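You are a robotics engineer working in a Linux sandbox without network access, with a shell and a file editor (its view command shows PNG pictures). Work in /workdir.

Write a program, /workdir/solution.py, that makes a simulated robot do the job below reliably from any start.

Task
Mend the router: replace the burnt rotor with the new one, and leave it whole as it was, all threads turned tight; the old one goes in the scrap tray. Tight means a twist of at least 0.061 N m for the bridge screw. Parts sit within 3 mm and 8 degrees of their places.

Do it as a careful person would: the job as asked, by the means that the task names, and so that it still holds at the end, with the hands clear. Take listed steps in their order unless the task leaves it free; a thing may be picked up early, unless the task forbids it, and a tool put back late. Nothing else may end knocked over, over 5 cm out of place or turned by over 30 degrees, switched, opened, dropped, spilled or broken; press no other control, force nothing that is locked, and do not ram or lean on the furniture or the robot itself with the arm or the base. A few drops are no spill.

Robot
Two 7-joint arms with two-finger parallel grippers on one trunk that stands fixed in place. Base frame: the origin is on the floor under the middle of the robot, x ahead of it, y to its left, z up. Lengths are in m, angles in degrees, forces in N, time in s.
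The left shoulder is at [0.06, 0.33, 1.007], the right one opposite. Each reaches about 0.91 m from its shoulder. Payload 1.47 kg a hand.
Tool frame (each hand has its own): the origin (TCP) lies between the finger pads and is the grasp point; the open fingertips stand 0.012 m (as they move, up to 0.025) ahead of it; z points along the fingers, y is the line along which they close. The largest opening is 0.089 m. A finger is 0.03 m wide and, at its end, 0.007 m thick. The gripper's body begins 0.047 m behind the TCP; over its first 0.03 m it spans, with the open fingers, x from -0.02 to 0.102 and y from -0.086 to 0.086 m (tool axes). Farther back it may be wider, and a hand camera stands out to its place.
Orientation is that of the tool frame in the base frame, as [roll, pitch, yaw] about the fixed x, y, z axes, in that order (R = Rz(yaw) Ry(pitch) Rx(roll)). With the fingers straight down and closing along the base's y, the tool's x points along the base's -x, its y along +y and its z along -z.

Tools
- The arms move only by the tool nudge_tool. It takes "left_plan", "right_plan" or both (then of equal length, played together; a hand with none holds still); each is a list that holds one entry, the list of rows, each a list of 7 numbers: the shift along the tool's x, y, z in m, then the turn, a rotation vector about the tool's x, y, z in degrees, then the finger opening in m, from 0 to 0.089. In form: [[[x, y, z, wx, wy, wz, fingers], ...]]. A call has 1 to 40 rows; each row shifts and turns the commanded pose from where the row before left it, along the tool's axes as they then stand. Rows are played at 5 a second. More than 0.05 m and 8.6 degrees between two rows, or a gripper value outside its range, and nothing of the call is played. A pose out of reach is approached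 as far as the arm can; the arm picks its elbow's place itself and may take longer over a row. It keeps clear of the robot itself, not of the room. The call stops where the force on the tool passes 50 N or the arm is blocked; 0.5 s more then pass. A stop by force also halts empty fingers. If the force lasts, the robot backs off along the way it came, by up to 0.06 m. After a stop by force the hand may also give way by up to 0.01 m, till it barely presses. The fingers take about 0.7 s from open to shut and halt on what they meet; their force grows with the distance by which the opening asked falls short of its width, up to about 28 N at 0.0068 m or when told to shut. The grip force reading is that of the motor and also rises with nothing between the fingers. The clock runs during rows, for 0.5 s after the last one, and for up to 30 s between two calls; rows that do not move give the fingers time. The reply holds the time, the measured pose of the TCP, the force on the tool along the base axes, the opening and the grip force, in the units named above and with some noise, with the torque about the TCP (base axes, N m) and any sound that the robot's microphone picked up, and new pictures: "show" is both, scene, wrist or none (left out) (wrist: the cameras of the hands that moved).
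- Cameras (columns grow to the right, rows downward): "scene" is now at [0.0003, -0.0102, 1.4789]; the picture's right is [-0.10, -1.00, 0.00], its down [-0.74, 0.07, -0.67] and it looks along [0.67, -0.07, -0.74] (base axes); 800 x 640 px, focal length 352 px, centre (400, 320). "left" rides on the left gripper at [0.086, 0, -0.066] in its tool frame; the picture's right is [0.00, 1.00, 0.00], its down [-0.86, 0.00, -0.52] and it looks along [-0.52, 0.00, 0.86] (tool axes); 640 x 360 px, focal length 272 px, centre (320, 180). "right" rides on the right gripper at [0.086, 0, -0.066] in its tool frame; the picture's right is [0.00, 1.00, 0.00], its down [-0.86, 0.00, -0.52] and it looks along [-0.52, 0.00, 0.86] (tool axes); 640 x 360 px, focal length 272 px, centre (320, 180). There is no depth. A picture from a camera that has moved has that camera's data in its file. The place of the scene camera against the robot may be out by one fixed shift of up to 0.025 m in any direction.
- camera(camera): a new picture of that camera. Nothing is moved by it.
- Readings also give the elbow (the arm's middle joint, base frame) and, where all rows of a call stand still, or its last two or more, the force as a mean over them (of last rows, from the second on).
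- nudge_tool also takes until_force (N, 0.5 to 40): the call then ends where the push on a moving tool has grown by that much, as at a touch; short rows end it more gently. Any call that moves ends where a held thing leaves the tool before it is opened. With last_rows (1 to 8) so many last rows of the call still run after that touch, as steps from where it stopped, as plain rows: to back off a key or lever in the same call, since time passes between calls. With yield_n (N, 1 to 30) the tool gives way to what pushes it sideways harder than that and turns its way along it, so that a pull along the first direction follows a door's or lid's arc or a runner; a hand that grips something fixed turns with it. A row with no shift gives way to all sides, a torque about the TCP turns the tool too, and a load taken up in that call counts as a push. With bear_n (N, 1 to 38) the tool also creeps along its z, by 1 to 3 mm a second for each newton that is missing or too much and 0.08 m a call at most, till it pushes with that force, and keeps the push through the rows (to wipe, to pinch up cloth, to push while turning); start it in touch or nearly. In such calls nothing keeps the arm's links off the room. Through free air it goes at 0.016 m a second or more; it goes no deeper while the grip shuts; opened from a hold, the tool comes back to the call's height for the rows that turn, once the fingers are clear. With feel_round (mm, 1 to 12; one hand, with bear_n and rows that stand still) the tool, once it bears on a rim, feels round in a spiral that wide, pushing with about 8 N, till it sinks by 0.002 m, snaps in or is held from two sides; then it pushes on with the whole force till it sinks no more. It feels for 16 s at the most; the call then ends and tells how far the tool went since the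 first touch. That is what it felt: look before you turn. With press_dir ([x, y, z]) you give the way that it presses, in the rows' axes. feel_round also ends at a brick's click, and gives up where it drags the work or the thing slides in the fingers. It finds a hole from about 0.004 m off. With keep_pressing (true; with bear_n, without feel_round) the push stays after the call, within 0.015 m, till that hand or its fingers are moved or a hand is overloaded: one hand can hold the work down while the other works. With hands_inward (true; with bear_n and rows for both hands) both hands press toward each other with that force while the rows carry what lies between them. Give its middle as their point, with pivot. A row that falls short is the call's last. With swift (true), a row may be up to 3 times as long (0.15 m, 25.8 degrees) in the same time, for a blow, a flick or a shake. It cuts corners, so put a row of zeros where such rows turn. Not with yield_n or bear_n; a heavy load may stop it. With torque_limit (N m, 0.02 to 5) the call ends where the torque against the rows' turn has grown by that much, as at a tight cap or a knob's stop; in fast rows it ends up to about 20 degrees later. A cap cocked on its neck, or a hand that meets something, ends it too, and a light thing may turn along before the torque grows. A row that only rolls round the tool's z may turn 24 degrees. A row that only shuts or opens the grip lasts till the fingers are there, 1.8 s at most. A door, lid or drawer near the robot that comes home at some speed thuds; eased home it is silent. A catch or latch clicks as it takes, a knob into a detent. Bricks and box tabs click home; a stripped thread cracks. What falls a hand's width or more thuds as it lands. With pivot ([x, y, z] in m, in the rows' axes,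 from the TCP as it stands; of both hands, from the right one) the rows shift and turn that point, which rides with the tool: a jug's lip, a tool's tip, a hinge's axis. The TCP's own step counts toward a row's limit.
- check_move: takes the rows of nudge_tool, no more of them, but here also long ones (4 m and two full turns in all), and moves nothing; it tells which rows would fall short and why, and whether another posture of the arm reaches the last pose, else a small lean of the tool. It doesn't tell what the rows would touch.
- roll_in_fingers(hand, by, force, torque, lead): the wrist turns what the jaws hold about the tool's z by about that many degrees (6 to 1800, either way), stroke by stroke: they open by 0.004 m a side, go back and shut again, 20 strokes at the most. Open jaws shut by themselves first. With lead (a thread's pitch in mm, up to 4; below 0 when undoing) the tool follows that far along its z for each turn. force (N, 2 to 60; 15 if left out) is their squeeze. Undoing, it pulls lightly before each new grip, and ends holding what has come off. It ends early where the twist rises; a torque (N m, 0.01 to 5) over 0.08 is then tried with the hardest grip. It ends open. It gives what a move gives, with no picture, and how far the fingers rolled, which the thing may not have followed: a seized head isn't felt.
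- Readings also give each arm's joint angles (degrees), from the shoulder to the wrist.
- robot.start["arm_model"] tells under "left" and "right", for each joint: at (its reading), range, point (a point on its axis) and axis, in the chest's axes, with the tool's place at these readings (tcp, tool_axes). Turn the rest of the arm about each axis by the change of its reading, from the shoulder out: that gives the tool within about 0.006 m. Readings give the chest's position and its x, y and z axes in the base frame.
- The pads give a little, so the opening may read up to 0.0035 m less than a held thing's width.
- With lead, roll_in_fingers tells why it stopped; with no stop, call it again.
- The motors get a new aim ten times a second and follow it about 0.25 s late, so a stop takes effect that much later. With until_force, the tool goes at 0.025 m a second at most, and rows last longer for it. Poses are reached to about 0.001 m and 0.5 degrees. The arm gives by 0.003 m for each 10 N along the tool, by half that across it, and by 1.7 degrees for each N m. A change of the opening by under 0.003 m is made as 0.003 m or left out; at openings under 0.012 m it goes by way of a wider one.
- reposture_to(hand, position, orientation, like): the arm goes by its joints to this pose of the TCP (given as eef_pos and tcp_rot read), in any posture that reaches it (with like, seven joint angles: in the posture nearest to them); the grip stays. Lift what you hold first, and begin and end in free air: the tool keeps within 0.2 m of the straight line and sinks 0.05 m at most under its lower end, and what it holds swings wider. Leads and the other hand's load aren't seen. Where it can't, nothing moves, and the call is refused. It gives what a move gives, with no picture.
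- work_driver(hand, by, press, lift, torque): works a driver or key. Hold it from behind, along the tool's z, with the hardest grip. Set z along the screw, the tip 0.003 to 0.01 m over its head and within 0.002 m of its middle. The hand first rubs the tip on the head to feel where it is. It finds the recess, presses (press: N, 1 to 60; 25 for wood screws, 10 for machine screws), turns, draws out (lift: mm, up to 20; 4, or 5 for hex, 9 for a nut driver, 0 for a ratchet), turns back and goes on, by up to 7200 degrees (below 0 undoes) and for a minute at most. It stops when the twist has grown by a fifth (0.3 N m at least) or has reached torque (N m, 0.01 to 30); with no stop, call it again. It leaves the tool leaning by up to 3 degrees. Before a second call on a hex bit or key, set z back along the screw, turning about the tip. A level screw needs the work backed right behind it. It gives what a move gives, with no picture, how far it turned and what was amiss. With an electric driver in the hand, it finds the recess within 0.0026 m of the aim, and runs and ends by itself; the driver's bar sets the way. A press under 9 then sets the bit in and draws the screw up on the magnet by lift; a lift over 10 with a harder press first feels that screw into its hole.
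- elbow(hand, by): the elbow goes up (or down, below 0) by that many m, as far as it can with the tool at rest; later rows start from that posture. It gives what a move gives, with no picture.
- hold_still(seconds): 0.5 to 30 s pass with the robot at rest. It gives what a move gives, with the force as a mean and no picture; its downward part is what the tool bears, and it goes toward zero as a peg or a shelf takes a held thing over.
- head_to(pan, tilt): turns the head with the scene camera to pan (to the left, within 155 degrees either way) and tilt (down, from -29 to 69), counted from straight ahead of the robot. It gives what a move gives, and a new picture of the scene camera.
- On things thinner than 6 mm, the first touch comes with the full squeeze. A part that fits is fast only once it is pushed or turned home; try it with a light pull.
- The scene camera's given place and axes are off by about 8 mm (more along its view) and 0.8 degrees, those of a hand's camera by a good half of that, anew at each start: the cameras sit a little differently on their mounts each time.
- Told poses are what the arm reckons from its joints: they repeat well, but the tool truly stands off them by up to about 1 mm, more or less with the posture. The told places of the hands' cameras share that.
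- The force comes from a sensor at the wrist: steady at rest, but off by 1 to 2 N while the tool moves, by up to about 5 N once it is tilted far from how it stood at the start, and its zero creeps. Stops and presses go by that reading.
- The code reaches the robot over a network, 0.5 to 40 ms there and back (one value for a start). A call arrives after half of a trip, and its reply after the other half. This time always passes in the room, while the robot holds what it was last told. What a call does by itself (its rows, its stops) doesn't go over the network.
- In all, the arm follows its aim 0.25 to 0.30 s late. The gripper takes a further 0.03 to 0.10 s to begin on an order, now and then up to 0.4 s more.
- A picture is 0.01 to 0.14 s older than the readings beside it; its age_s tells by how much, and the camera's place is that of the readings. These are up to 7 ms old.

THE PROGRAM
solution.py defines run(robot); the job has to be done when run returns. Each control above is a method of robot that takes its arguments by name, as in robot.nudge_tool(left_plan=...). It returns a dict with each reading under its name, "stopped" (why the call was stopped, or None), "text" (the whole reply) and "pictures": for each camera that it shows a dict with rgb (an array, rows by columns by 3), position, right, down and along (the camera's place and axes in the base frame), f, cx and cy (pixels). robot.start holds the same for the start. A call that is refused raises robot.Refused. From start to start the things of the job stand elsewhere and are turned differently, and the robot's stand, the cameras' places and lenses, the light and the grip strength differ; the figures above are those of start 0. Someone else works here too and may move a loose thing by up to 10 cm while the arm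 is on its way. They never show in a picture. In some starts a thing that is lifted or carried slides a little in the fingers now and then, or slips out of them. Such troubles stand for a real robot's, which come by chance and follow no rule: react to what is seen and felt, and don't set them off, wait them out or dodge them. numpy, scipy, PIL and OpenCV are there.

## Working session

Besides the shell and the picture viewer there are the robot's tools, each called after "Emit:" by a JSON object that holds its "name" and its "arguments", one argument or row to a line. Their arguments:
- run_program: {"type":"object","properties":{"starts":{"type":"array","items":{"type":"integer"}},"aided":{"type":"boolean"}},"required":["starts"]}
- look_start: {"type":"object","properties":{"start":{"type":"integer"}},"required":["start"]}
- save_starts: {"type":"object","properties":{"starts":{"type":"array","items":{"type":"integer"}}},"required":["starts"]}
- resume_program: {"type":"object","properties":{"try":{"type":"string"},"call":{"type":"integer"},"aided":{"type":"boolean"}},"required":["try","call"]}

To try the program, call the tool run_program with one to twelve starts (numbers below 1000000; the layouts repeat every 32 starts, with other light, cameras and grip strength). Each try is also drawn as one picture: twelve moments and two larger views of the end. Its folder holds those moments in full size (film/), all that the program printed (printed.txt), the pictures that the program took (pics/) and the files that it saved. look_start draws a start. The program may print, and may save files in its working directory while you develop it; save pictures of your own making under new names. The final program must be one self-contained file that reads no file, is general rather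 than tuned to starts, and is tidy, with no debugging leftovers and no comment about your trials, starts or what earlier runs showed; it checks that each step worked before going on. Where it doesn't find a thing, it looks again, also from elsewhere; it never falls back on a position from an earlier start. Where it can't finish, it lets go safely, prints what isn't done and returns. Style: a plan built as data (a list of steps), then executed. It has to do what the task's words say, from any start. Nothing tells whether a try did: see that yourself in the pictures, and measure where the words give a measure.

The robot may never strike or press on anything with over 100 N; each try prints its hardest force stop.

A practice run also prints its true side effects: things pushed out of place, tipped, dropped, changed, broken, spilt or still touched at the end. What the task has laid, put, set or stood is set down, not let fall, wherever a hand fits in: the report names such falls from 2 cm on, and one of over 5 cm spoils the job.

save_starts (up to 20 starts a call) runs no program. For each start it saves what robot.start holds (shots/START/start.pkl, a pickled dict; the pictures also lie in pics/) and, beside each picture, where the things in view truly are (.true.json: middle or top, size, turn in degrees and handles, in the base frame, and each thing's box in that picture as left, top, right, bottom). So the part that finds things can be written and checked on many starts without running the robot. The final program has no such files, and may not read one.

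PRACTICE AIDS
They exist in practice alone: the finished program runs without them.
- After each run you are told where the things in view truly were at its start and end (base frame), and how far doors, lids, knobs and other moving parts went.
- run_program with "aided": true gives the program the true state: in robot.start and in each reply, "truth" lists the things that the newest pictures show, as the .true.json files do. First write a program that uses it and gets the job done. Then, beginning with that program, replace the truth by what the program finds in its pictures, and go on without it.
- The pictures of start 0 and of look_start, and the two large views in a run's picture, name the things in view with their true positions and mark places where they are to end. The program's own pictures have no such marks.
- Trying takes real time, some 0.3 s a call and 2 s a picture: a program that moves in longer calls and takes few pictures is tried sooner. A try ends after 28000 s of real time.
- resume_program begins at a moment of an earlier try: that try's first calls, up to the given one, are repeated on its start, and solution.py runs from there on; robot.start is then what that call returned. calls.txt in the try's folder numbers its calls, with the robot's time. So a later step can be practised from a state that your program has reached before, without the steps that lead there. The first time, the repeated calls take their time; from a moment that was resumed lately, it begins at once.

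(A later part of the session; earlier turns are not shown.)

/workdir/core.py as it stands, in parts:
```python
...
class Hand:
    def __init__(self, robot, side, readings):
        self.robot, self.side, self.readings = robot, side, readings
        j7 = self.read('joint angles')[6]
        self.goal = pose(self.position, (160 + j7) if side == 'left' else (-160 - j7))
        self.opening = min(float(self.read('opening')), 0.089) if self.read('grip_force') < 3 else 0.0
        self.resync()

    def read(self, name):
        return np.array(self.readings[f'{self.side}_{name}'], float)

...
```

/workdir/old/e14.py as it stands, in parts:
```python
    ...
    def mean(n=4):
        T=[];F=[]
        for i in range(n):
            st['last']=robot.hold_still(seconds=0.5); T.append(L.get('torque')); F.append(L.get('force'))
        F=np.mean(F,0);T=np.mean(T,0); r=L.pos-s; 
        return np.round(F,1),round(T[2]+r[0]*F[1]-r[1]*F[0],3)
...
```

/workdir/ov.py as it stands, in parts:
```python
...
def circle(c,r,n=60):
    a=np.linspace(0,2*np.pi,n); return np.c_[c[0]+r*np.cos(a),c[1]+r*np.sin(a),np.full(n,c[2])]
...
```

View /workdir/v/a.jpg

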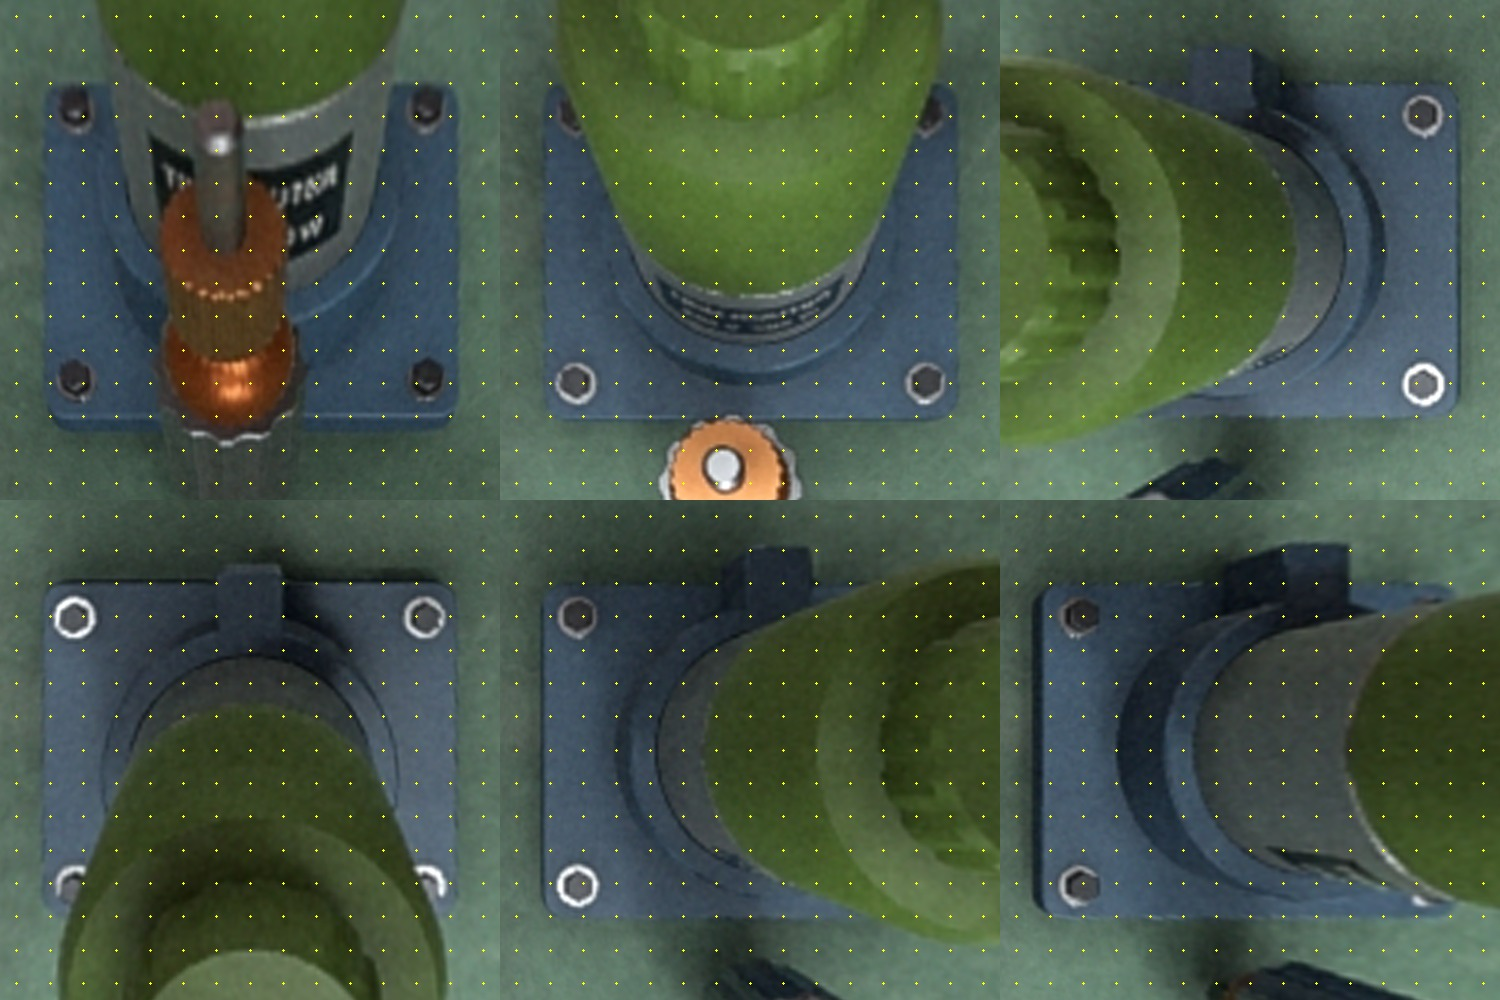

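```bash
cd /workdir; cat > vis.py <<'E'
import numpy as np, cv2
from scipy.spatial.transform import Rotation
from scipy.optimize import least_squares
from scipy.ndimage import map_coordinates

class Picture:
    def __init__(self, shot, mount):
        self.mount = mount
        self.rgb = shot['rgb']
        self.smooth = cv2.GaussianBlur(np.sqrt(shot['rgb'].astype(np.float32) + 4), (0, 0), 0.7)
        self.told = np.array(shot['position']), Rotation.from_matrix(np.array([shot['right'], shot['down'], shot['along']]).T).as_matrix()
        self.f, self.middle = shot['f'], np.array([shot['cx'], shot['cy']]) - 0.5

    def camera(self, mount=None):
        mount = self.mount if mount is None else mount
        place, axes = self.told
        return place + axes @ mount[:3], axes @ cv2.Rodrigues(mount[3:])[0]

    def project(self, points, mount=None):
        place, axes = self.camera(mount)
        local = (points - place) @ axes
        return local[..., :2] / np.maximum(local[..., 2:], 1e-3) * self.f + self.middle

    def ground(self, pixels, height):
        place, axes = self.camera()
        rays = np.c_[(pixels - self.middle) / self.f, np.ones(len(pixels))] @ axes.T
        return place + rays * ((height - place[2]) / rays[:, 2:])

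def sample(image, pixels):
    flat = pixels.reshape(-1, 2)[:, ::-1].T
    if image.ndim == 2:
        return map_coordinates(image, flat, order=1, cval=np.nan).reshape(pixels.shape[:-1])
    return np.stack([sample(image[..., c], pixels) for c in range(image.shape[2])], -1)

def cyl(r, z0, z1, x=0, y=0): return ('cyl', x, y, r, r, z0, z1)
def box(hx, hy, z0, z1, x=0, y=0): return ('box', x, y, hx, hy, z0, z1)

def outline(shape, eye, gap=1.5):
    """Points and tangents (mm, in the shape's frame) of the edges that the eye sees."""
    lines = []
    for k, (kind, x, y, a, b, z0, z1) in enumerate(shape):
        if kind == 'cyl':
            t = np.linspace(0, 2 * np.pi, max(12, int(2 * np.pi * a / gap)) + 1)
            rim = np.c_[x + a * np.cos(t), y + a * np.sin(t)]
            to = eye[:2] - (x, y)
            t = np.arctan2(to[1], to[0]) + np.arccos(min(1, a / np.linalg.norm(to))) * np.array([-1, 1])
            sides = np.c_[x + a * np.cos(t), y + a * np.sin(t)]
        else:
            sides = np.array([(x - a, y - b), (x + a, y - b), (x + a, y + b), (x - a, y + b)])
            rim = np.vstack([np.linspace(p, q, int(np.linalg.norm(q - p) / gap) + 2) for p, q in zip(sides, np.roll(sides, -1, 0))])
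        lines += [np.c_[rim, np.full(len(rim), z)] for z in (z0, z1)]
        lines += [np.linspace((*p, z0), (*p, z1), int((z1 - z0) / gap) + 2) for p in sides]
    points = np.vstack([(l[1:] + l[:-1]) / 2 for l in lines])
    tangents = np.vstack([l[1:] - l[:-1] for l in lines])
    keep = (np.linalg.norm(tangents, axis=1) > 1e-6) & ~hidden(shape, points, eye)
    return points[keep], tangents[keep]

def hidden(shape, points, eye, skin=0.15):
    rays = eye - points
    rays[rays == 0] = 1e-9
    out = np.zeros(len(points), bool)
    for kind, x, y, a, b, z0, z1 in shape:
        p = points - (x, y, (z0 + z1) / 2)
        half = np.array([a, b, (z1 - z0) / 2]) - skin
        near, far = np.sort([(-half - p) / rays, (half - p) / rays], axis=0)
        near, far = np.maximum(near.max(1), 0), far.min(1)
        if kind == 'cyl':
            t = np.clip(-(p * rays)[:, :2].sum(1) / (rays[:, :2] ** 2).sum(1), near, far)
            out |= (near < far) & (np.linalg.norm(p[:, :2] + t[:, None] * rays[:, :2], axis=1) < half[0])
        else:
            out |= near < far
    return out

def edges(picture, shape, place, turn, reach):
    """Matches the shape's outline with edges in the picture, up to reach pixels away."""
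    eye = turn.inv().apply(picture.camera()[0] - place) * 1e3
    points, tangents = outline(shape, eye)
    pixels = picture.project(place + turn.apply(points) * 1e-3)
    along = picture.project(place + turn.apply(points + 0.1 * tangents) * 1e-3) - pixels
    normals = along[:, ::-1] * (1, -1) / np.maximum(np.linalg.norm(along, axis=1, keepdims=True), 1e-9)
    steps = np.arange(-reach - 1, reach + 1.1, 0.5)
    profile = sample(picture.smooth, pixels[:, None] + steps[:, None] * normals[:, None])
    slope = np.linalg.norm(profile[:, 2:] - profile[:, :-2], axis=2)
    seen = ~np.isnan(slope).any(1)
    points, pixels, normals, slope = points[seen], pixels[seen], normals[seen], slope[seen]
    steps = steps[2:-2]
    low, top, high = slope[:, :-2], slope[:, 1:-1], slope[:, 2:]
    peaks = np.where((top > low) & (top >= high), top, 0)
    best = np.arange(len(peaks)), (np.sqrt(peaks) * np.exp(-(steps / reach) ** 2)).argmax(1)
    offset = steps[best[1]] + 0.25 * (high - low)[best] / np.maximum((2 * top - low - high)[best], 1e-6)
    weight = np.clip(peaks[best] / 0.6 - 0.3, 0, 1)
    return points, normals, pixels + np.clip(offset, -reach, reach)[:, None] * normals, weight
E
cat > dv.py <<'E'
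import pickle,glob,sys
from vis import *
np.set_printoptions(precision=3, suppress=True, linewidth=170)
def load(f,mount=None):
    d=pickle.load(open(f,'rb')); p=Picture(d,np.zeros(6) if mount is None else mount); p.d=d; p.name=f; return p
def Rz(a): return Rotation.from_euler('z',a,degrees=True)
def draw(p,items,sc=3,half=(110,110),centre=None,gamma=0.8):
    c=p.project(items[0][1]+items[0][2].apply([0,0,np.mean([s[5]+s[6] for s in items[0][0]])*0.5e-3])) if centre is None else np.array(centre)
    M=np.array([[sc,0,-(c[0]-half[0])*sc],[0,sc,-(c[1]-half[1])*sc]])
    im=cv2.warpAffine(p.rgb[...,::-1],M,(int(2*half[0]*sc),int(2*half[1]*sc)),flags=cv2.INTER_CUBIC); im=(255*(im/255.)**gamma).astype(np.uint8)
    for shape,place,turn in items:
        pts,_=outline(shape,turn.inv().apply(p.camera()[0]-place)*1e3)
        uv=p.project(place+turn.apply(pts)*1e-3)*sc+M[:,2]
        for u in uv: cv2.circle(im,(int(round(u[0])),int(round(u[1]))),0 if sc<3 else 1,(255,0,255),-1)
    cv2.putText(im,p.name.replace('runs/',''),(3,12),0,0.4,(0,255,255),1)
    return im
def sheet(ims,cols,out='v/a.jpg'):
    h=max(i.shape[0] for i in ims); w=max(i.shape[1] for i in ims)
    M=np.zeros((h*((len(ims)+cols-1)//cols),w*cols,3),np.uint8)
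    for k,im in enumerate(ims): M[k//cols*h:k//cols*h+im.shape[0],k%cols*w:k%cols*w+im.shape[1]]=im
    cv2.imwrite(out,M,[cv2.IMWRITE_JPEG_QUALITY,92])
def truth(p,name):
    for t in p.d['truth'] or []:
        if t['name']==name: return np.array(t.get('centre',t.get('top')))
E
cat > t.py <<'E'
from dv import *
ROUTER=[box(50,62,0,6),cyl(44,6,26),cyl(35,26,78),cyl(33,78,136),cyl(20,136,154)]+[cyl(6,6,7,x,y) for x in (-40,40) for y in (-52,52)]
ROUTER+=[box(20,20,0,20,0,160),box(15,43,0,15,50,-195)]
x=np.load('x9L.npy'); ims=[]
for k in (0,1,2,5):
    p=load(f'runs/020_start9/cal{k}.pkl',x); ims.append(draw(p,[(ROUTER,np.array([.6487,.0441,.74]),Rz(9))],sc=3 if k>1 else 2,half=(130,130) if k>1 else (300,150),centre=None if k>1 else (290,160)))
sheet(ims[:2],1,'v/a.jpg'); sheet(ims[2:],2,'v/b.jpg')
E
python3 t.py
```

```text
Traceback (most recent call last):
  File "/workdir/t.py", line 6, in <module>
    p=load(f'runs/020_start9/cal{k}.pkl',x); ims.append(draw(p,[(ROUTER,np.array([.6487,.0441,.74]),Rz(9))],sc=3 if k>1 else 2,half=(130,130) if k>1 else (300,150),centre=None if k>1 else (290,160)))
                                                        ~~~~^^^^^^^^^^^^^^^^^^^^^^^^^^^^^^^^^^^^^^^^^^^^^^^^^^^^^^^^^^^^^^^^^^^^^^^^^^^^^^^^^^^^^^^^^^^^^^^^^^^^^^^^^^^^^^^^^^^^^^^^^^^^^^^^^^^^^^^^^^
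  File "/workdir/dv.py", line 10, in draw
    im=cv2.warpAffine(p.rgb[...,::-1],M,(int(2*half[0]*sc),int(2*half[1]*sc)),flags=cv2.INTER_CUBIC); im=(255*(im/255.)**gamma).astype(np.uint8)
cv2.error: OpenCV(4.12.0) /io/opencv/modules/imgproc/src/imgwarp.cpp:2729: error: (-215:Assertion failed) (M0.type() == CV_32F || M0.type() == CV_64F) && M0.rows == 2 && M0.cols == 3 in function 'warpAffine'
```

View /workdir/v/a.jpg

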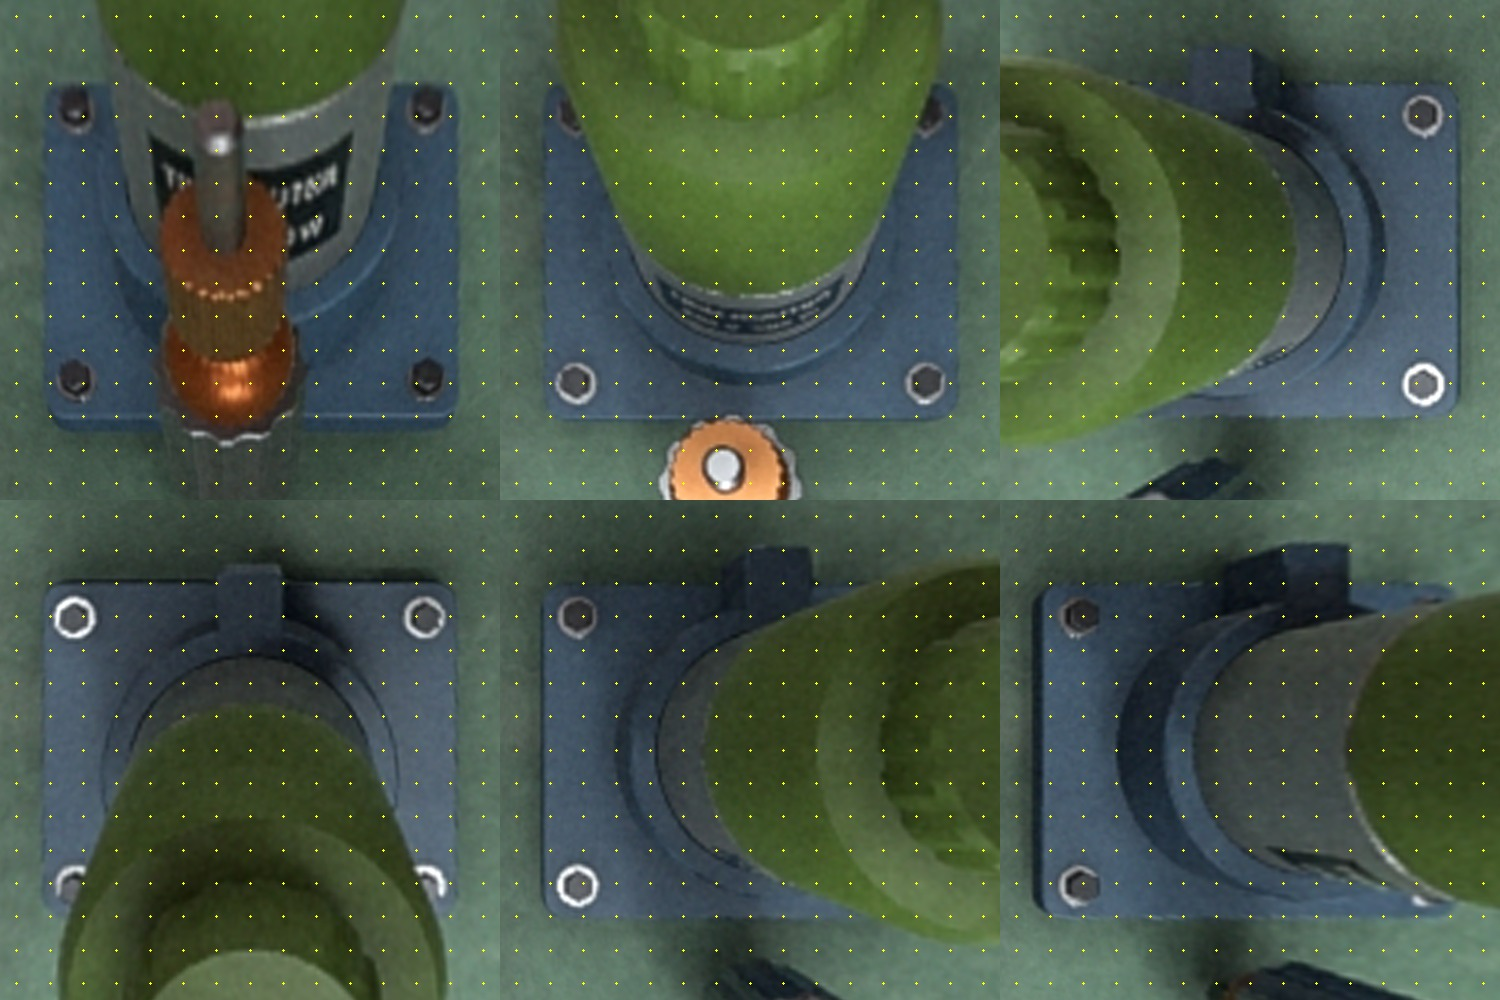

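View /workdir/v/b.jpg

```text
The path /workdir/v/b.jpg does not exist. Please provide a valid path.
```

```bash
cd /workdir; sed -i 's/-(c\[1\]-half\[1\])\*sc\]\])/-(c[1]-half[1])*sc]],float)/' dv.py; python3 t.py
```

```text
(no output)
```

View /workdir/v/a.jpg

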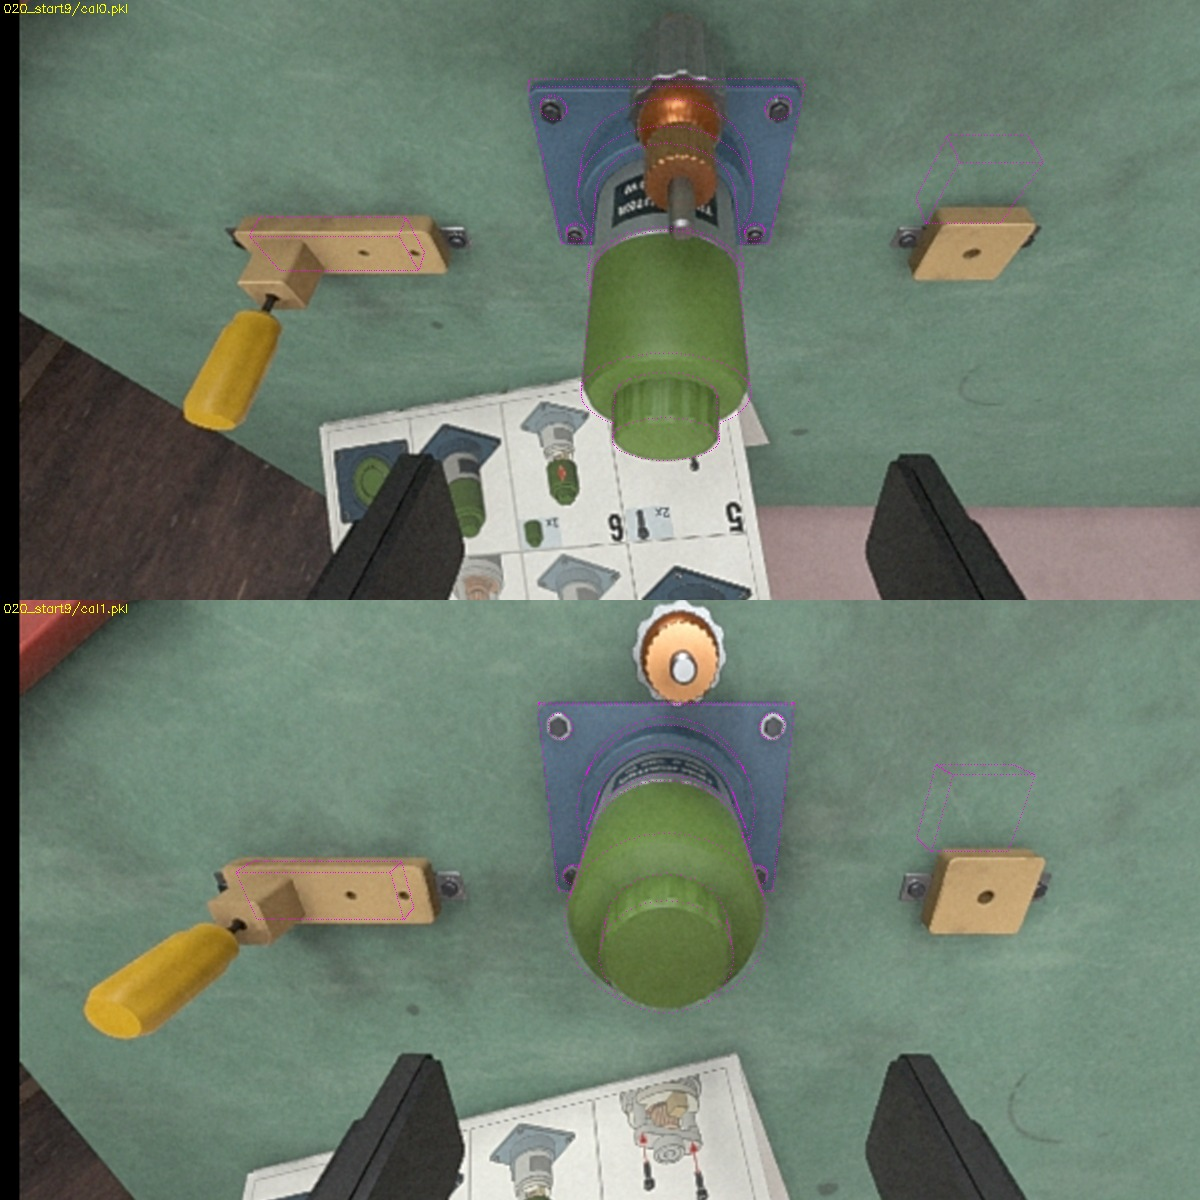

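View /workdir/v/b.jpg

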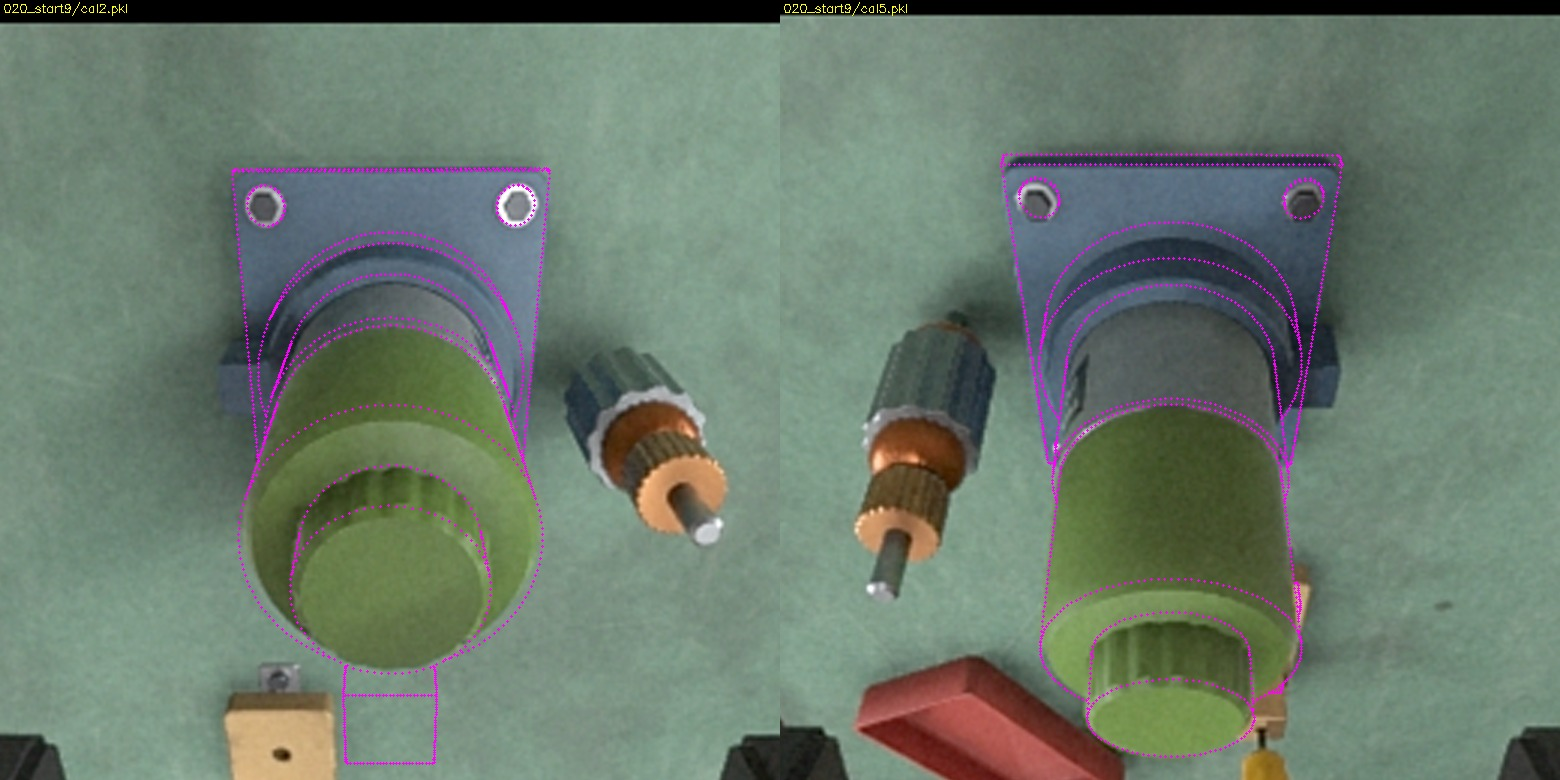

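```bash
cd /workdir; python3 - <<'E'
s=open('vis.py').read()
a=s.index('def cyl(');b=s.index('def edges(')
s=s[:a]+'''def cyl(r, z0, z1, x=0, y=0, top=None): return ('cyl', x, y, r, top or r, z0, z1)
def box(hx, hy, z0, z1, x=0, y=0): return ('box', x, y, hx, hy, z0, z1)

def outline(shape, eye, gap=1.5):
    """Points and tangents (mm, in the shape's frame) of the edges that the eye sees."""
    lines = []; own=[]
    for k, (kind, x, y, a, b, z0, z1) in enumerate(shape):
        if kind == 'cyl':
            to = eye[:2] - (x, y)
            touch = (a + (b - a) * (eye[2] - z0) / (z1 - z0)) / np.linalg.norm(to)
            angles = np.linspace(0, 2 * np.pi, max(12, int(2 * np.pi * a / gap)) + 1), np.arctan2(to[1], to[0]) + np.arccos(np.clip(touch, -1, 1)) * np.array([-1, 1])
            rim, sides = (np.c_[np.cos(t), np.sin(t)] for t in angles)
            if abs(touch) >= 1: sides = sides[:0]
        else:
            sides = np.array([(-a, -b), (a, -b), (a, b), (-a, b)])
            rim = np.vstack([np.linspace(p, q, int(np.linalg.norm(q - p) / gap) + 2) for p, q in zip(sides, np.roll(sides, -1, 0))])
            a = b = 1
        lines += [np.c_[rim * r + (x, y), np.full(len(rim), z)] for r, z in ((a, z0), (b, z1))]
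        lines += [np.linspace((*p * a + (x, y), z0), (*p * b + (x, y), z1), int((z1 - z0) / gap) + 2) for p in sides]
        own += [k]*(len(lines)-len(own))
    points = np.vstack([(l[1:] + l[:-1]) / 2 for l in lines])
    tangents = np.vstack([l[1:] - l[:-1] for l in lines])
    keep = (np.linalg.norm(tangents, axis=1) > 1e-6) & ~hidden(shape, points, eye)
    outline.own=np.concatenate([[k]*(len(l)-1) for k,l in zip(own,lines)])[keep]
    return points[keep], tangents[keep]

def hidden(shape, points, eye, skin=0.15):
    rays = eye - points
    rays[rays == 0] = 1e-9
    out = np.zeros(len(points), bool)
    for kind, x, y, a, b, z0, z1 in shape:
        p = points - (x, y, (z0 + z1) / 2)
        half = np.array([max(a, b), max(a, b), (z1 - z0) / 2] if kind == 'cyl' else [a, b, (z1 - z0) / 2]) - skin
        near, far = np.sort([(-half - p) / rays, (half - p) / rays], axis=0)
        near, far = np.maximum(near.max(1), 0), far.min(1)
        inside = near < far
        if kind == 'cyl':
            q = p + np.clip(-(p * rays)[:, :2].sum(1) / (rays[:, :2] ** 2).sum(1), near, far)[:, None] * rays
            inside &= np.hypot(q[:, 0], q[:, 1]) < (a + b) / 2 + (b - a) * q[:, 2] / (z1 - z0) - skin
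        out |= inside
    return out

'''+s[b:]
s=s.replace("    steps = steps[2:-2]\n","    steps = steps[2:-2]\n    edges.own=outline.own[seen]\n")
open('vis.py','w').write(s)
E
cat >> dv.py <<'E'
def shapefit(shape,free,data,mounts=True,place_free=(0,1),reaches=(6,4,3,2,2),verbose=True,zprior=None):
    """data: list of dict(pics, place, yaw); free: list of lists of (prim, field[,sign]) tied together"""
    shape=[list(s) for s in shape]
    def apply(v):
        S=[list(s) for s in shape]
        for d,fs in zip(v,free):
            for f in fs: S[f[0]][f[1]]+=d*(f[2] if len(f)>2 else 1)
        return S
    def move(S,pts,own):
        A=np.array([s[1:] for s in shape],float)[own]; B=np.array([s[1:] for s in S],float)[own]; isc=np.array([s[0]=='cyl' for s in shape])[own]
        h=(pts[:,2]-A[:,4])/(A[:,5]-A[:,4]); z=B[:,4]+h*(B[:,5]-B[:,4])
        k=np.where(isc[:,None],((B[:,2]+h*(B[:,3]-B[:,2]))/(A[:,2]+h*(A[:,3]-A[:,2])))[:,None],B[:,2:4]/A[:,2:4])
        return np.c_[B[:,:2]+(pts[:,:2]-A[:,:2])*k,z]
    n=len(free)
    for reach in reaches:
        obs=[]
        for i,d in enumerate(data):
            for p in d['pics']:
                e=edges(p,shape,d['place'],Rz(d['yaw']),reach); obs.append((i,p,*e,edges.own))
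        def unpack(v,i):
            w=v[n+10*i:n+10*i+10]; d=data[i]
            m=np.zeros(4); m[list(place_free)]=1
            return d['pics'][0].mount+w[:6]*1e-3*mounts, d['place']+w[6:9]*1e-3*m[:3], d['yaw']+w[9]*m[3]
        def fun(v):
            S=apply(v[:n]); out=[]; U=[unpack(v,i) for i in range(len(data))]
            for i,p,pts,nr,px,w,own in obs:
                m,c,yaw=U[i]
                out.append(((p.project(c+Rz(yaw).apply(move(S,pts,own))*1e-3,m)-px)*nr).sum(1)*w)
            return np.concatenate(out+[v*0.02])
        v=np.zeros(n+10*len(data)); f0=fun(v); J=np.array([(fun(v+1e-3*e)-f0)/1e-3 for e in np.eye(len(v))]).T
        for it in range(8):
            r=f0+J@v; w=1/(1+(r/(reach/5))**2); v=-np.linalg.solve(J.T@(J*w[:,None]),J.T@(f0*w))
        for i,d in enumerate(data):
            m,d['place'],d['yaw']=unpack(v,i)
            for p in d['pics']: p.mount=m
        shape=apply(v[:n]); 
        if verbose: print('reach',reach,'med',np.median(np.abs(r[r!=0])))
    for s in shape: print(s[0],np.round(s[1:],2))
    return [tuple(s) for s in shape]
def R_(k): return [(k,3),(k,4)]
E
cat > t.py <<'E'
from dv import *
ROUTER=[box(50,62,0,8),cyl(41,8,28),cyl(33,28,78),cyl(33,78,136,top=31),cyl(20,136,154)]+[cyl(6,8,9,x,y) for x in (-40,40) for y in (-52,52)]
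ROUTER+=[box(22,22,0,16,50,160),box(18,50,0,14,50,-188),box(12,12,14,44,50,-220)]
data=[]
for s in (2,7,9,12,14,17):
    x=np.load(f'x{s}L.npy'); pics=[load(f,x) for f in sorted(glob.glob(f'runs/020_start{s}/cal*.pkl')+glob.glob(f'runs/020_start{s}/rot*.pkl')+glob.glob(f'runs/020_start{s}/surveyL.pkl'))]
    data.append(dict(s=s,pics=pics,place=truth(pics[0],'router cap')*[1,1,0]+[0,0,.74],yaw=9))
B=range(5,9)
free=[[(0,3)],[(0,4)],[(0,6),(1,5)]+[(k,j) for k in B for j in (5,6)],R_(1),[(1,6),(2,5)],R_(2),[(2,6),(3,5)],[(3,3)],[(3,4)],[(3,6),(4,5)],R_(4),[(4,6)],
  [(k,j) for k in B for j in (3,4)],[(k,1,np.sign(ROUTER[k][1])) for k in B],[(k,2,np.sign(ROUTER[k][2])) for k in B]]+[[(k,j)] for k in (9,10,11) for j in (1,2,3,4,6)]
S=shapefit(ROUTER,free,data,place_free=(0,1,3),reaches=(8,6,4,3,2,2))
for d in data: print(d['s'],d['place']*1e3,d['yaw'],d['pics'][0].mount*1e3); np.save(f"m{d['s']}L.npy",d['pics'][0].mount)
d=data[2]; ims=[draw(d['pics'][k],[(S,d['place'],Rz(d['yaw']))],sc=3 if k>1 else 2.6,half=(130,130) if k>1 else (300,130),centre=None if k>1 else (310,140)) for k in (0,2,5)]
sheet([ims[0],np.hstack(ims[1:])],1)
E
time python3 t.py
```

```text
reach 8 med 0.6064960906852007
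reach 6 med 0.4583899520047645
reach 4 med 0.36543738046700275
reach 3 med 0.3351121150451841
reach 2 med 0.3021254466682738
reach 2 med 0.30114861031131923
box [ 0.    0.   49.88 61.62  0.    7.38]
cyl [ 0.    0.   40.99 40.99  7.38 30.46]
cyl [ 0.    0.   32.94 32.94 30.46 79.67]
cyl [  0.     0.    33.23  30.04  79.67 135.71]
cyl [  0.     0.    20.    20.   135.71 151.6 ]
cyl [-40.07 -52.09   4.09   4.09   7.38   8.38]
cyl [-40.07  52.09   4.09   4.09   7.38   8.38]
cyl [ 40.07 -52.09   4.09   4.09   7.38   8.38]
cyl [40.07 52.09  4.09  4.09  7.38  8.38]
box [ 49.89 161.62  24.01  22.02   0.    13.47]
box [  49.96 -190.39   18.12   56.15    0.     11.98]
box [  50.63 -220.43   12.07   12.97   14.     43.82]
2 [648.164  43.746 740.   ] 8.969502547388773 [ 1.654 -1.074 -2.504  2.087  6.534  5.539]
7 [548.197 145.09  740.   ] 9.02574332745027 [-3.116  1.081  5.865  0.005 -3.932 -1.178]
9 [648.444  43.908 740.   ] 8.98670322308925 [-0.398 -1.574 -2.879 -1.608 -6.01   0.534]
12 [648.185  93.904 740.   ] 8.994799931625268 [-2.61  -2.504  5.126  0.914 -6.341 -1.14 ]
14 [598.55  143.317 740.   ] 8.9488443455259 [-5.209  3.526 -3.373 12.478 -0.684  7.602]
17 [648.173  44.268 740.   ] 9.100598006590879 [ 3.29  -2.342  4.706  0.933  4.143  0.769]
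real	0m12.976s
user	0m14.474s
sys	0m0.560s
```

View /workdir/v/a.jpg

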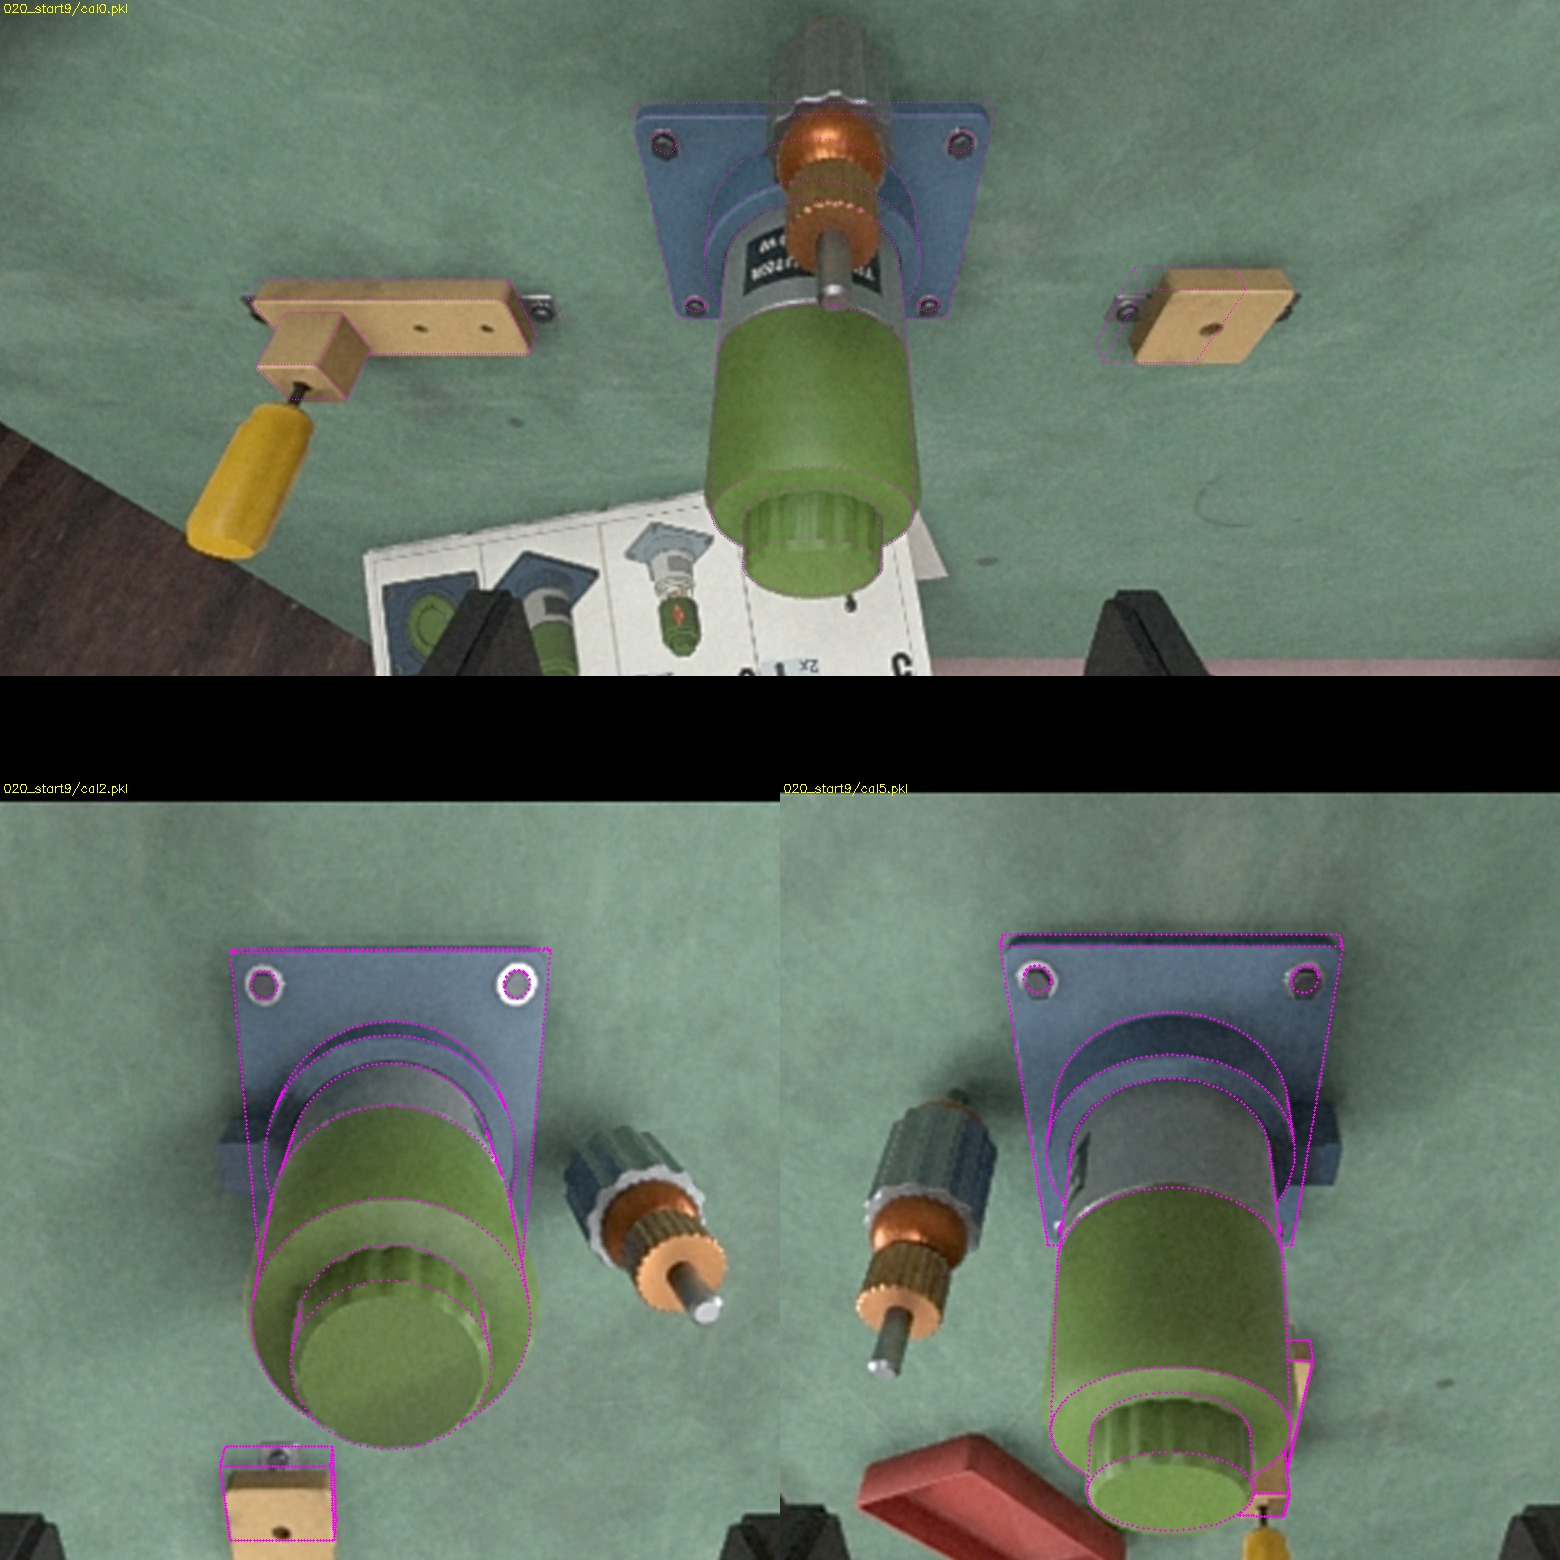

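```bash
cd /workdir; cat > t.py <<'E'
from dv import *
ROUTER=[box(50,62,0,7.5),cyl(41,7.5,30),cyl(33,30,79.5),cyl(33,79.5,133),cyl(20,136,152)]+[cyl(4.1,8,9,x,y) for x in (-40,40) for y in (-52,52)]
ROUTER+=[box(24,24,0,14,50,180),box(18,56,0,12,50,-190),box(12,12,12,44,50,-220),cyl(30,133,136)]
data=[]
for s in (2,7,9,12,14,17):
    x=np.load(f'm{s}L.npy'); pics=[load(f,x) for f in sorted(glob.glob(f'runs/020_start{s}/cal*.pkl')+glob.glob(f'runs/020_start{s}/rot*.pkl')+glob.glob(f'runs/020_start{s}/surveyL.pkl'))]
    data.append(dict(s=s,pics=pics,place=truth(pics[0],'router cap')*[1,1,0]+[0,0,.74],yaw=9))
B=range(5,9)
free=[[(0,3)],[(0,4)],[(0,6),(1,5)]+[(k,j) for k in B for j in (5,6)],R_(1),[(1,6),(2,5)],R_(2),[(2,6),(3,5)],R_(3),[(3,6),(12,5)],R_(12),[(12,6),(4,5)],R_(4),[(4,6)],
  [(k,j) for k in B for j in (3,4)],[(k,1,np.sign(ROUTER[k][1])) for k in B],[(k,2,np.sign(ROUTER[k][2])) for k in B]]+[[(k,j)] for k in (9,10,11) for j in (1,2,3,4,6)]
S=shapefit(ROUTER,free,data,place_free=(0,1,2,3),reaches=(5,4,3,2,2))
for d in data:
    print(d['s'],d['place']*1e3,d['yaw'],d['pics'][0].mount*1e3); np.save(f"m{d['s']}L.npy",d['pics'][0].mount)
    for p in d['pics']:
        pts,nr,px,w=edges(p,S,d['place'],Rz(d['yaw']),3); P=d['place']+Rz(d['yaw']).apply(pts)*1e-3
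        r=least_squares(lambda v:((p.project(P+v*1e-3)-px)*nr).sum(1)*w,np.zeros(3),loss='cauchy',f_scale=0.4)
        print('    ',p.name[-12:],np.round(r.x,2),np.round(np.median(np.abs(r.fun)),2),len(w))
E
time python3 t.py
```

```text
reach 5 med 0.38145486616213486
reach 4 med 0.33612202729452184
reach 3 med 0.31150906336689577
reach 2 med 0.28531948370558446
reach 2 med 0.28448238366765016
box [ 0.    0.   49.99 61.66  0.    6.54]
cyl [ 0.    0.   40.94 40.94  6.54 29.66]
cyl [ 0.    0.   32.86 32.86 29.66 78.18]
cyl [  0.     0.    32.84  32.84  78.18 128.79]
cyl [  0.     0.    20.01  20.01 135.07 150.96]
cyl [-40.06 -52.06   4.12   4.12   7.04   8.04]
cyl [-40.06  52.06   4.12   4.12   7.04   8.04]
cyl [ 40.06 -52.06   4.12   4.12   7.04   8.04]
cyl [40.06 52.06  4.12  4.12  7.04  8.04]
box [ 49.82 180.01  23.95  26.02   0.    12.86]
box [  49.92 -190.22   18.16   56.12    0.     11.57]
box [  50.75 -220.92   12.03   12.8    12.     42.73]
cyl [  0.     0.    29.99  29.99 128.79 135.07]
2 [648.148  43.78  741.808] 8.977125862270166 [ 1.606 -0.448 -3.572  1.624  6.782  5.254]
     rt2/cal0.pkl [-0.22  0.05  0.5 ] 0.25 2079
     rt2/cal1.pkl [ 0.08 -0.1   0.17] 0.22 1998
     rt2/cal2.pkl [ 0.06  0.23 -0.64] 0.26 1466
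     rt2/cal3.pkl [-0.11 -0.08 -0.11] 0.27 2016
     rt2/cal4.pkl [-0.05 -0.1  -0.24] 0.3 1705
     rt2/cal5.pkl [0.1  0.42 0.22] 0.29 1506
     rt2/rot0.pkl [ 0.16 -0.02  0.04] 0.25 2037
     rt2/rot1.pkl [-0.1   0.28 -0.46] 0.23 1480
     rt2/rot2.pkl [-0.14 -0.13 -0.07] 0.26 1938
     /surveyL.pkl [-0.74  0.16  0.34] 0.28 2162
7 [548.164 145.11  741.002] 9.030835375113973 [-3.15   1.162  5.747 -0.242 -3.765 -1.502]
     rt7/cal0.pkl [ 0.17 -0.07  0.01] 0.23 2073
     rt7/cal1.pkl [-0.14 -0.21 -0.02] 0.2 1976
     rt7/cal2.pkl [ 0.18  0.12 -0.63] 0.29 1456
     rt7/cal3.pkl [-0.11 -0.05  0.23] 0.32 2000
     rt7/cal4.pkl [ 0.09 -0.27 -0.61] 0.27 1687
     rt7/cal5.pkl [0.06 0.34 0.16] 0.27 1439
     rt7/rot0.pkl [-0.01 -0.02  0.09] 0.3 2011
     rt7/rot1.pkl [ 0.19 -0.02  0.05] 0.26 1507
     rt7/rot2.pkl [-0.    0.32  0.03] 0.2 2072
     /surveyL.pkl [-0.07  0.12 -0.25] 0.24 2105
9 [648.449  43.94  741.388] 8.984514820964963 [-0.469 -1.3   -3.774 -2.523 -5.64   0.502]
     rt9/cal0.pkl [-0.23 -0.07  0.36] 0.26 2079
     rt9/cal1.pkl [ 0.03  0.04 -0.16] 0.2 2003
     rt9/cal2.pkl [ 0.05  0.12 -0.4 ] 0.29 1466
     rt9/cal3.pkl [0.09 0.07 0.11] 0.29 2020
     rt9/cal4.pkl [ 0.09 -0.14 -0.06] 0.27 1703
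     rt9/cal5.pkl [-0.07  0.81  0.73] 0.28 1492
     rt9/rot0.pkl [-0.08  0.17  0.27] 0.26 383
     rt9/rot1.pkl [-0.11  0.03 -0.32] 0.24 1608
     rt9/rot2.pkl [-0.1  -0.1   0.14] 0.21 2072
     /surveyL.pkl [-0.5   0.06  0.5 ] 0.29 2162
12 [648.206  93.898 739.739] 8.975001786133888 [-2.608 -2.923  6.006  1.291 -6.26  -0.856]
     t12/cal0.pkl [ 0.23 -0.21 -0.13] 0.24 2074
     t12/cal1.pkl [-0.12  0.    0.  ] 0.21 1983
     t12/cal2.pkl [-0.02  0.07  0.25] 0.27 1460
     t12/cal3.pkl [-0.17  0.03  0.09] 0.28 2008
     t12/cal4.pkl [ 0.18  0.06 -0.01] 0.28 1692
     t12/cal5.pkl [0.01 0.34 0.25] 0.3 1427
     t12/rot0.pkl [ 0.25 -0.12 -0.07] 0.24 1743
     t12/rot1.pkl [-0.89  0.5  -1.34] 0.31 228
     t12/rot2.pkl [-0.06  0.05 -0.86] 0.26 617
     /surveyL.pkl [ 0.02 -0.19  0.  ] 0.28 2183
14 [598.52  143.356 741.327] 8.93977936515385 [-5.231  3.814 -4.038 11.885 -0.62   7.74 ]
     t14/cal0.pkl [-0.24  0.07  0.16] 0.24 2077
     t14/cal1.pkl [ 0.03 -0.03 -0.2 ] 0.19 1993
     t14/cal2.pkl [ 0.12  0.27 -0.41] 0.23 1465
     t14/cal3.pkl [-0.02 -0.07  0.06] 0.29 2015
     t14/cal4.pkl [ 0.14 -0.14 -0.42] 0.28 1700
     t14/cal5.pkl [-0.09  0.4   0.73] 0.26 1460
     t14/rot0.pkl [ 0.04  0.   -0.11] 0.26 1940
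     t14/rot1.pkl [-0.12  0.19 -0.5 ] 0.28 847
     t14/rot2.pkl [-0.05 -0.07 -0.  ] 0.22 1991
     /surveyL.pkl [ 0.16  0.02 -0.09] 0.22 2113
17 [648.198  44.294 740.173] 9.010299028886765 [ 3.368 -2.767  5.161  0.526  3.629  2.086]
     t17/cal0.pkl [-0.08  0.03 -0.02] 0.26 2074
     t17/cal1.pkl [-0.25 -0.32  0.01] 0.22 1982
     t17/cal2.pkl [ 0.34  0.35 -0.86] 0.31 1458
     t17/cal3.pkl [-0.11 -0.22 -0.  ] 0.31 2011
     t17/cal4.pkl [ 0.38 -0.15 -0.79] 0.26 1699
     t17/cal5.pkl [-0.26  0.06  0.34] 0.31 1506
     t17/rot0.pkl [ 0.06  0.1  -0.07] 0.33 1949
     t17/rot1.pkl [ 0.04 -0.04  0.69] 0.25 1482
     t17/rot2.pkl [-0.02  0.07  0.04] 0.22 1998
     /surveyL.pkl [-0.18  0.27 -0.07] 0.31 2159
real	0m12.583s
user	0m13.870s
sys	0m0.612s
```

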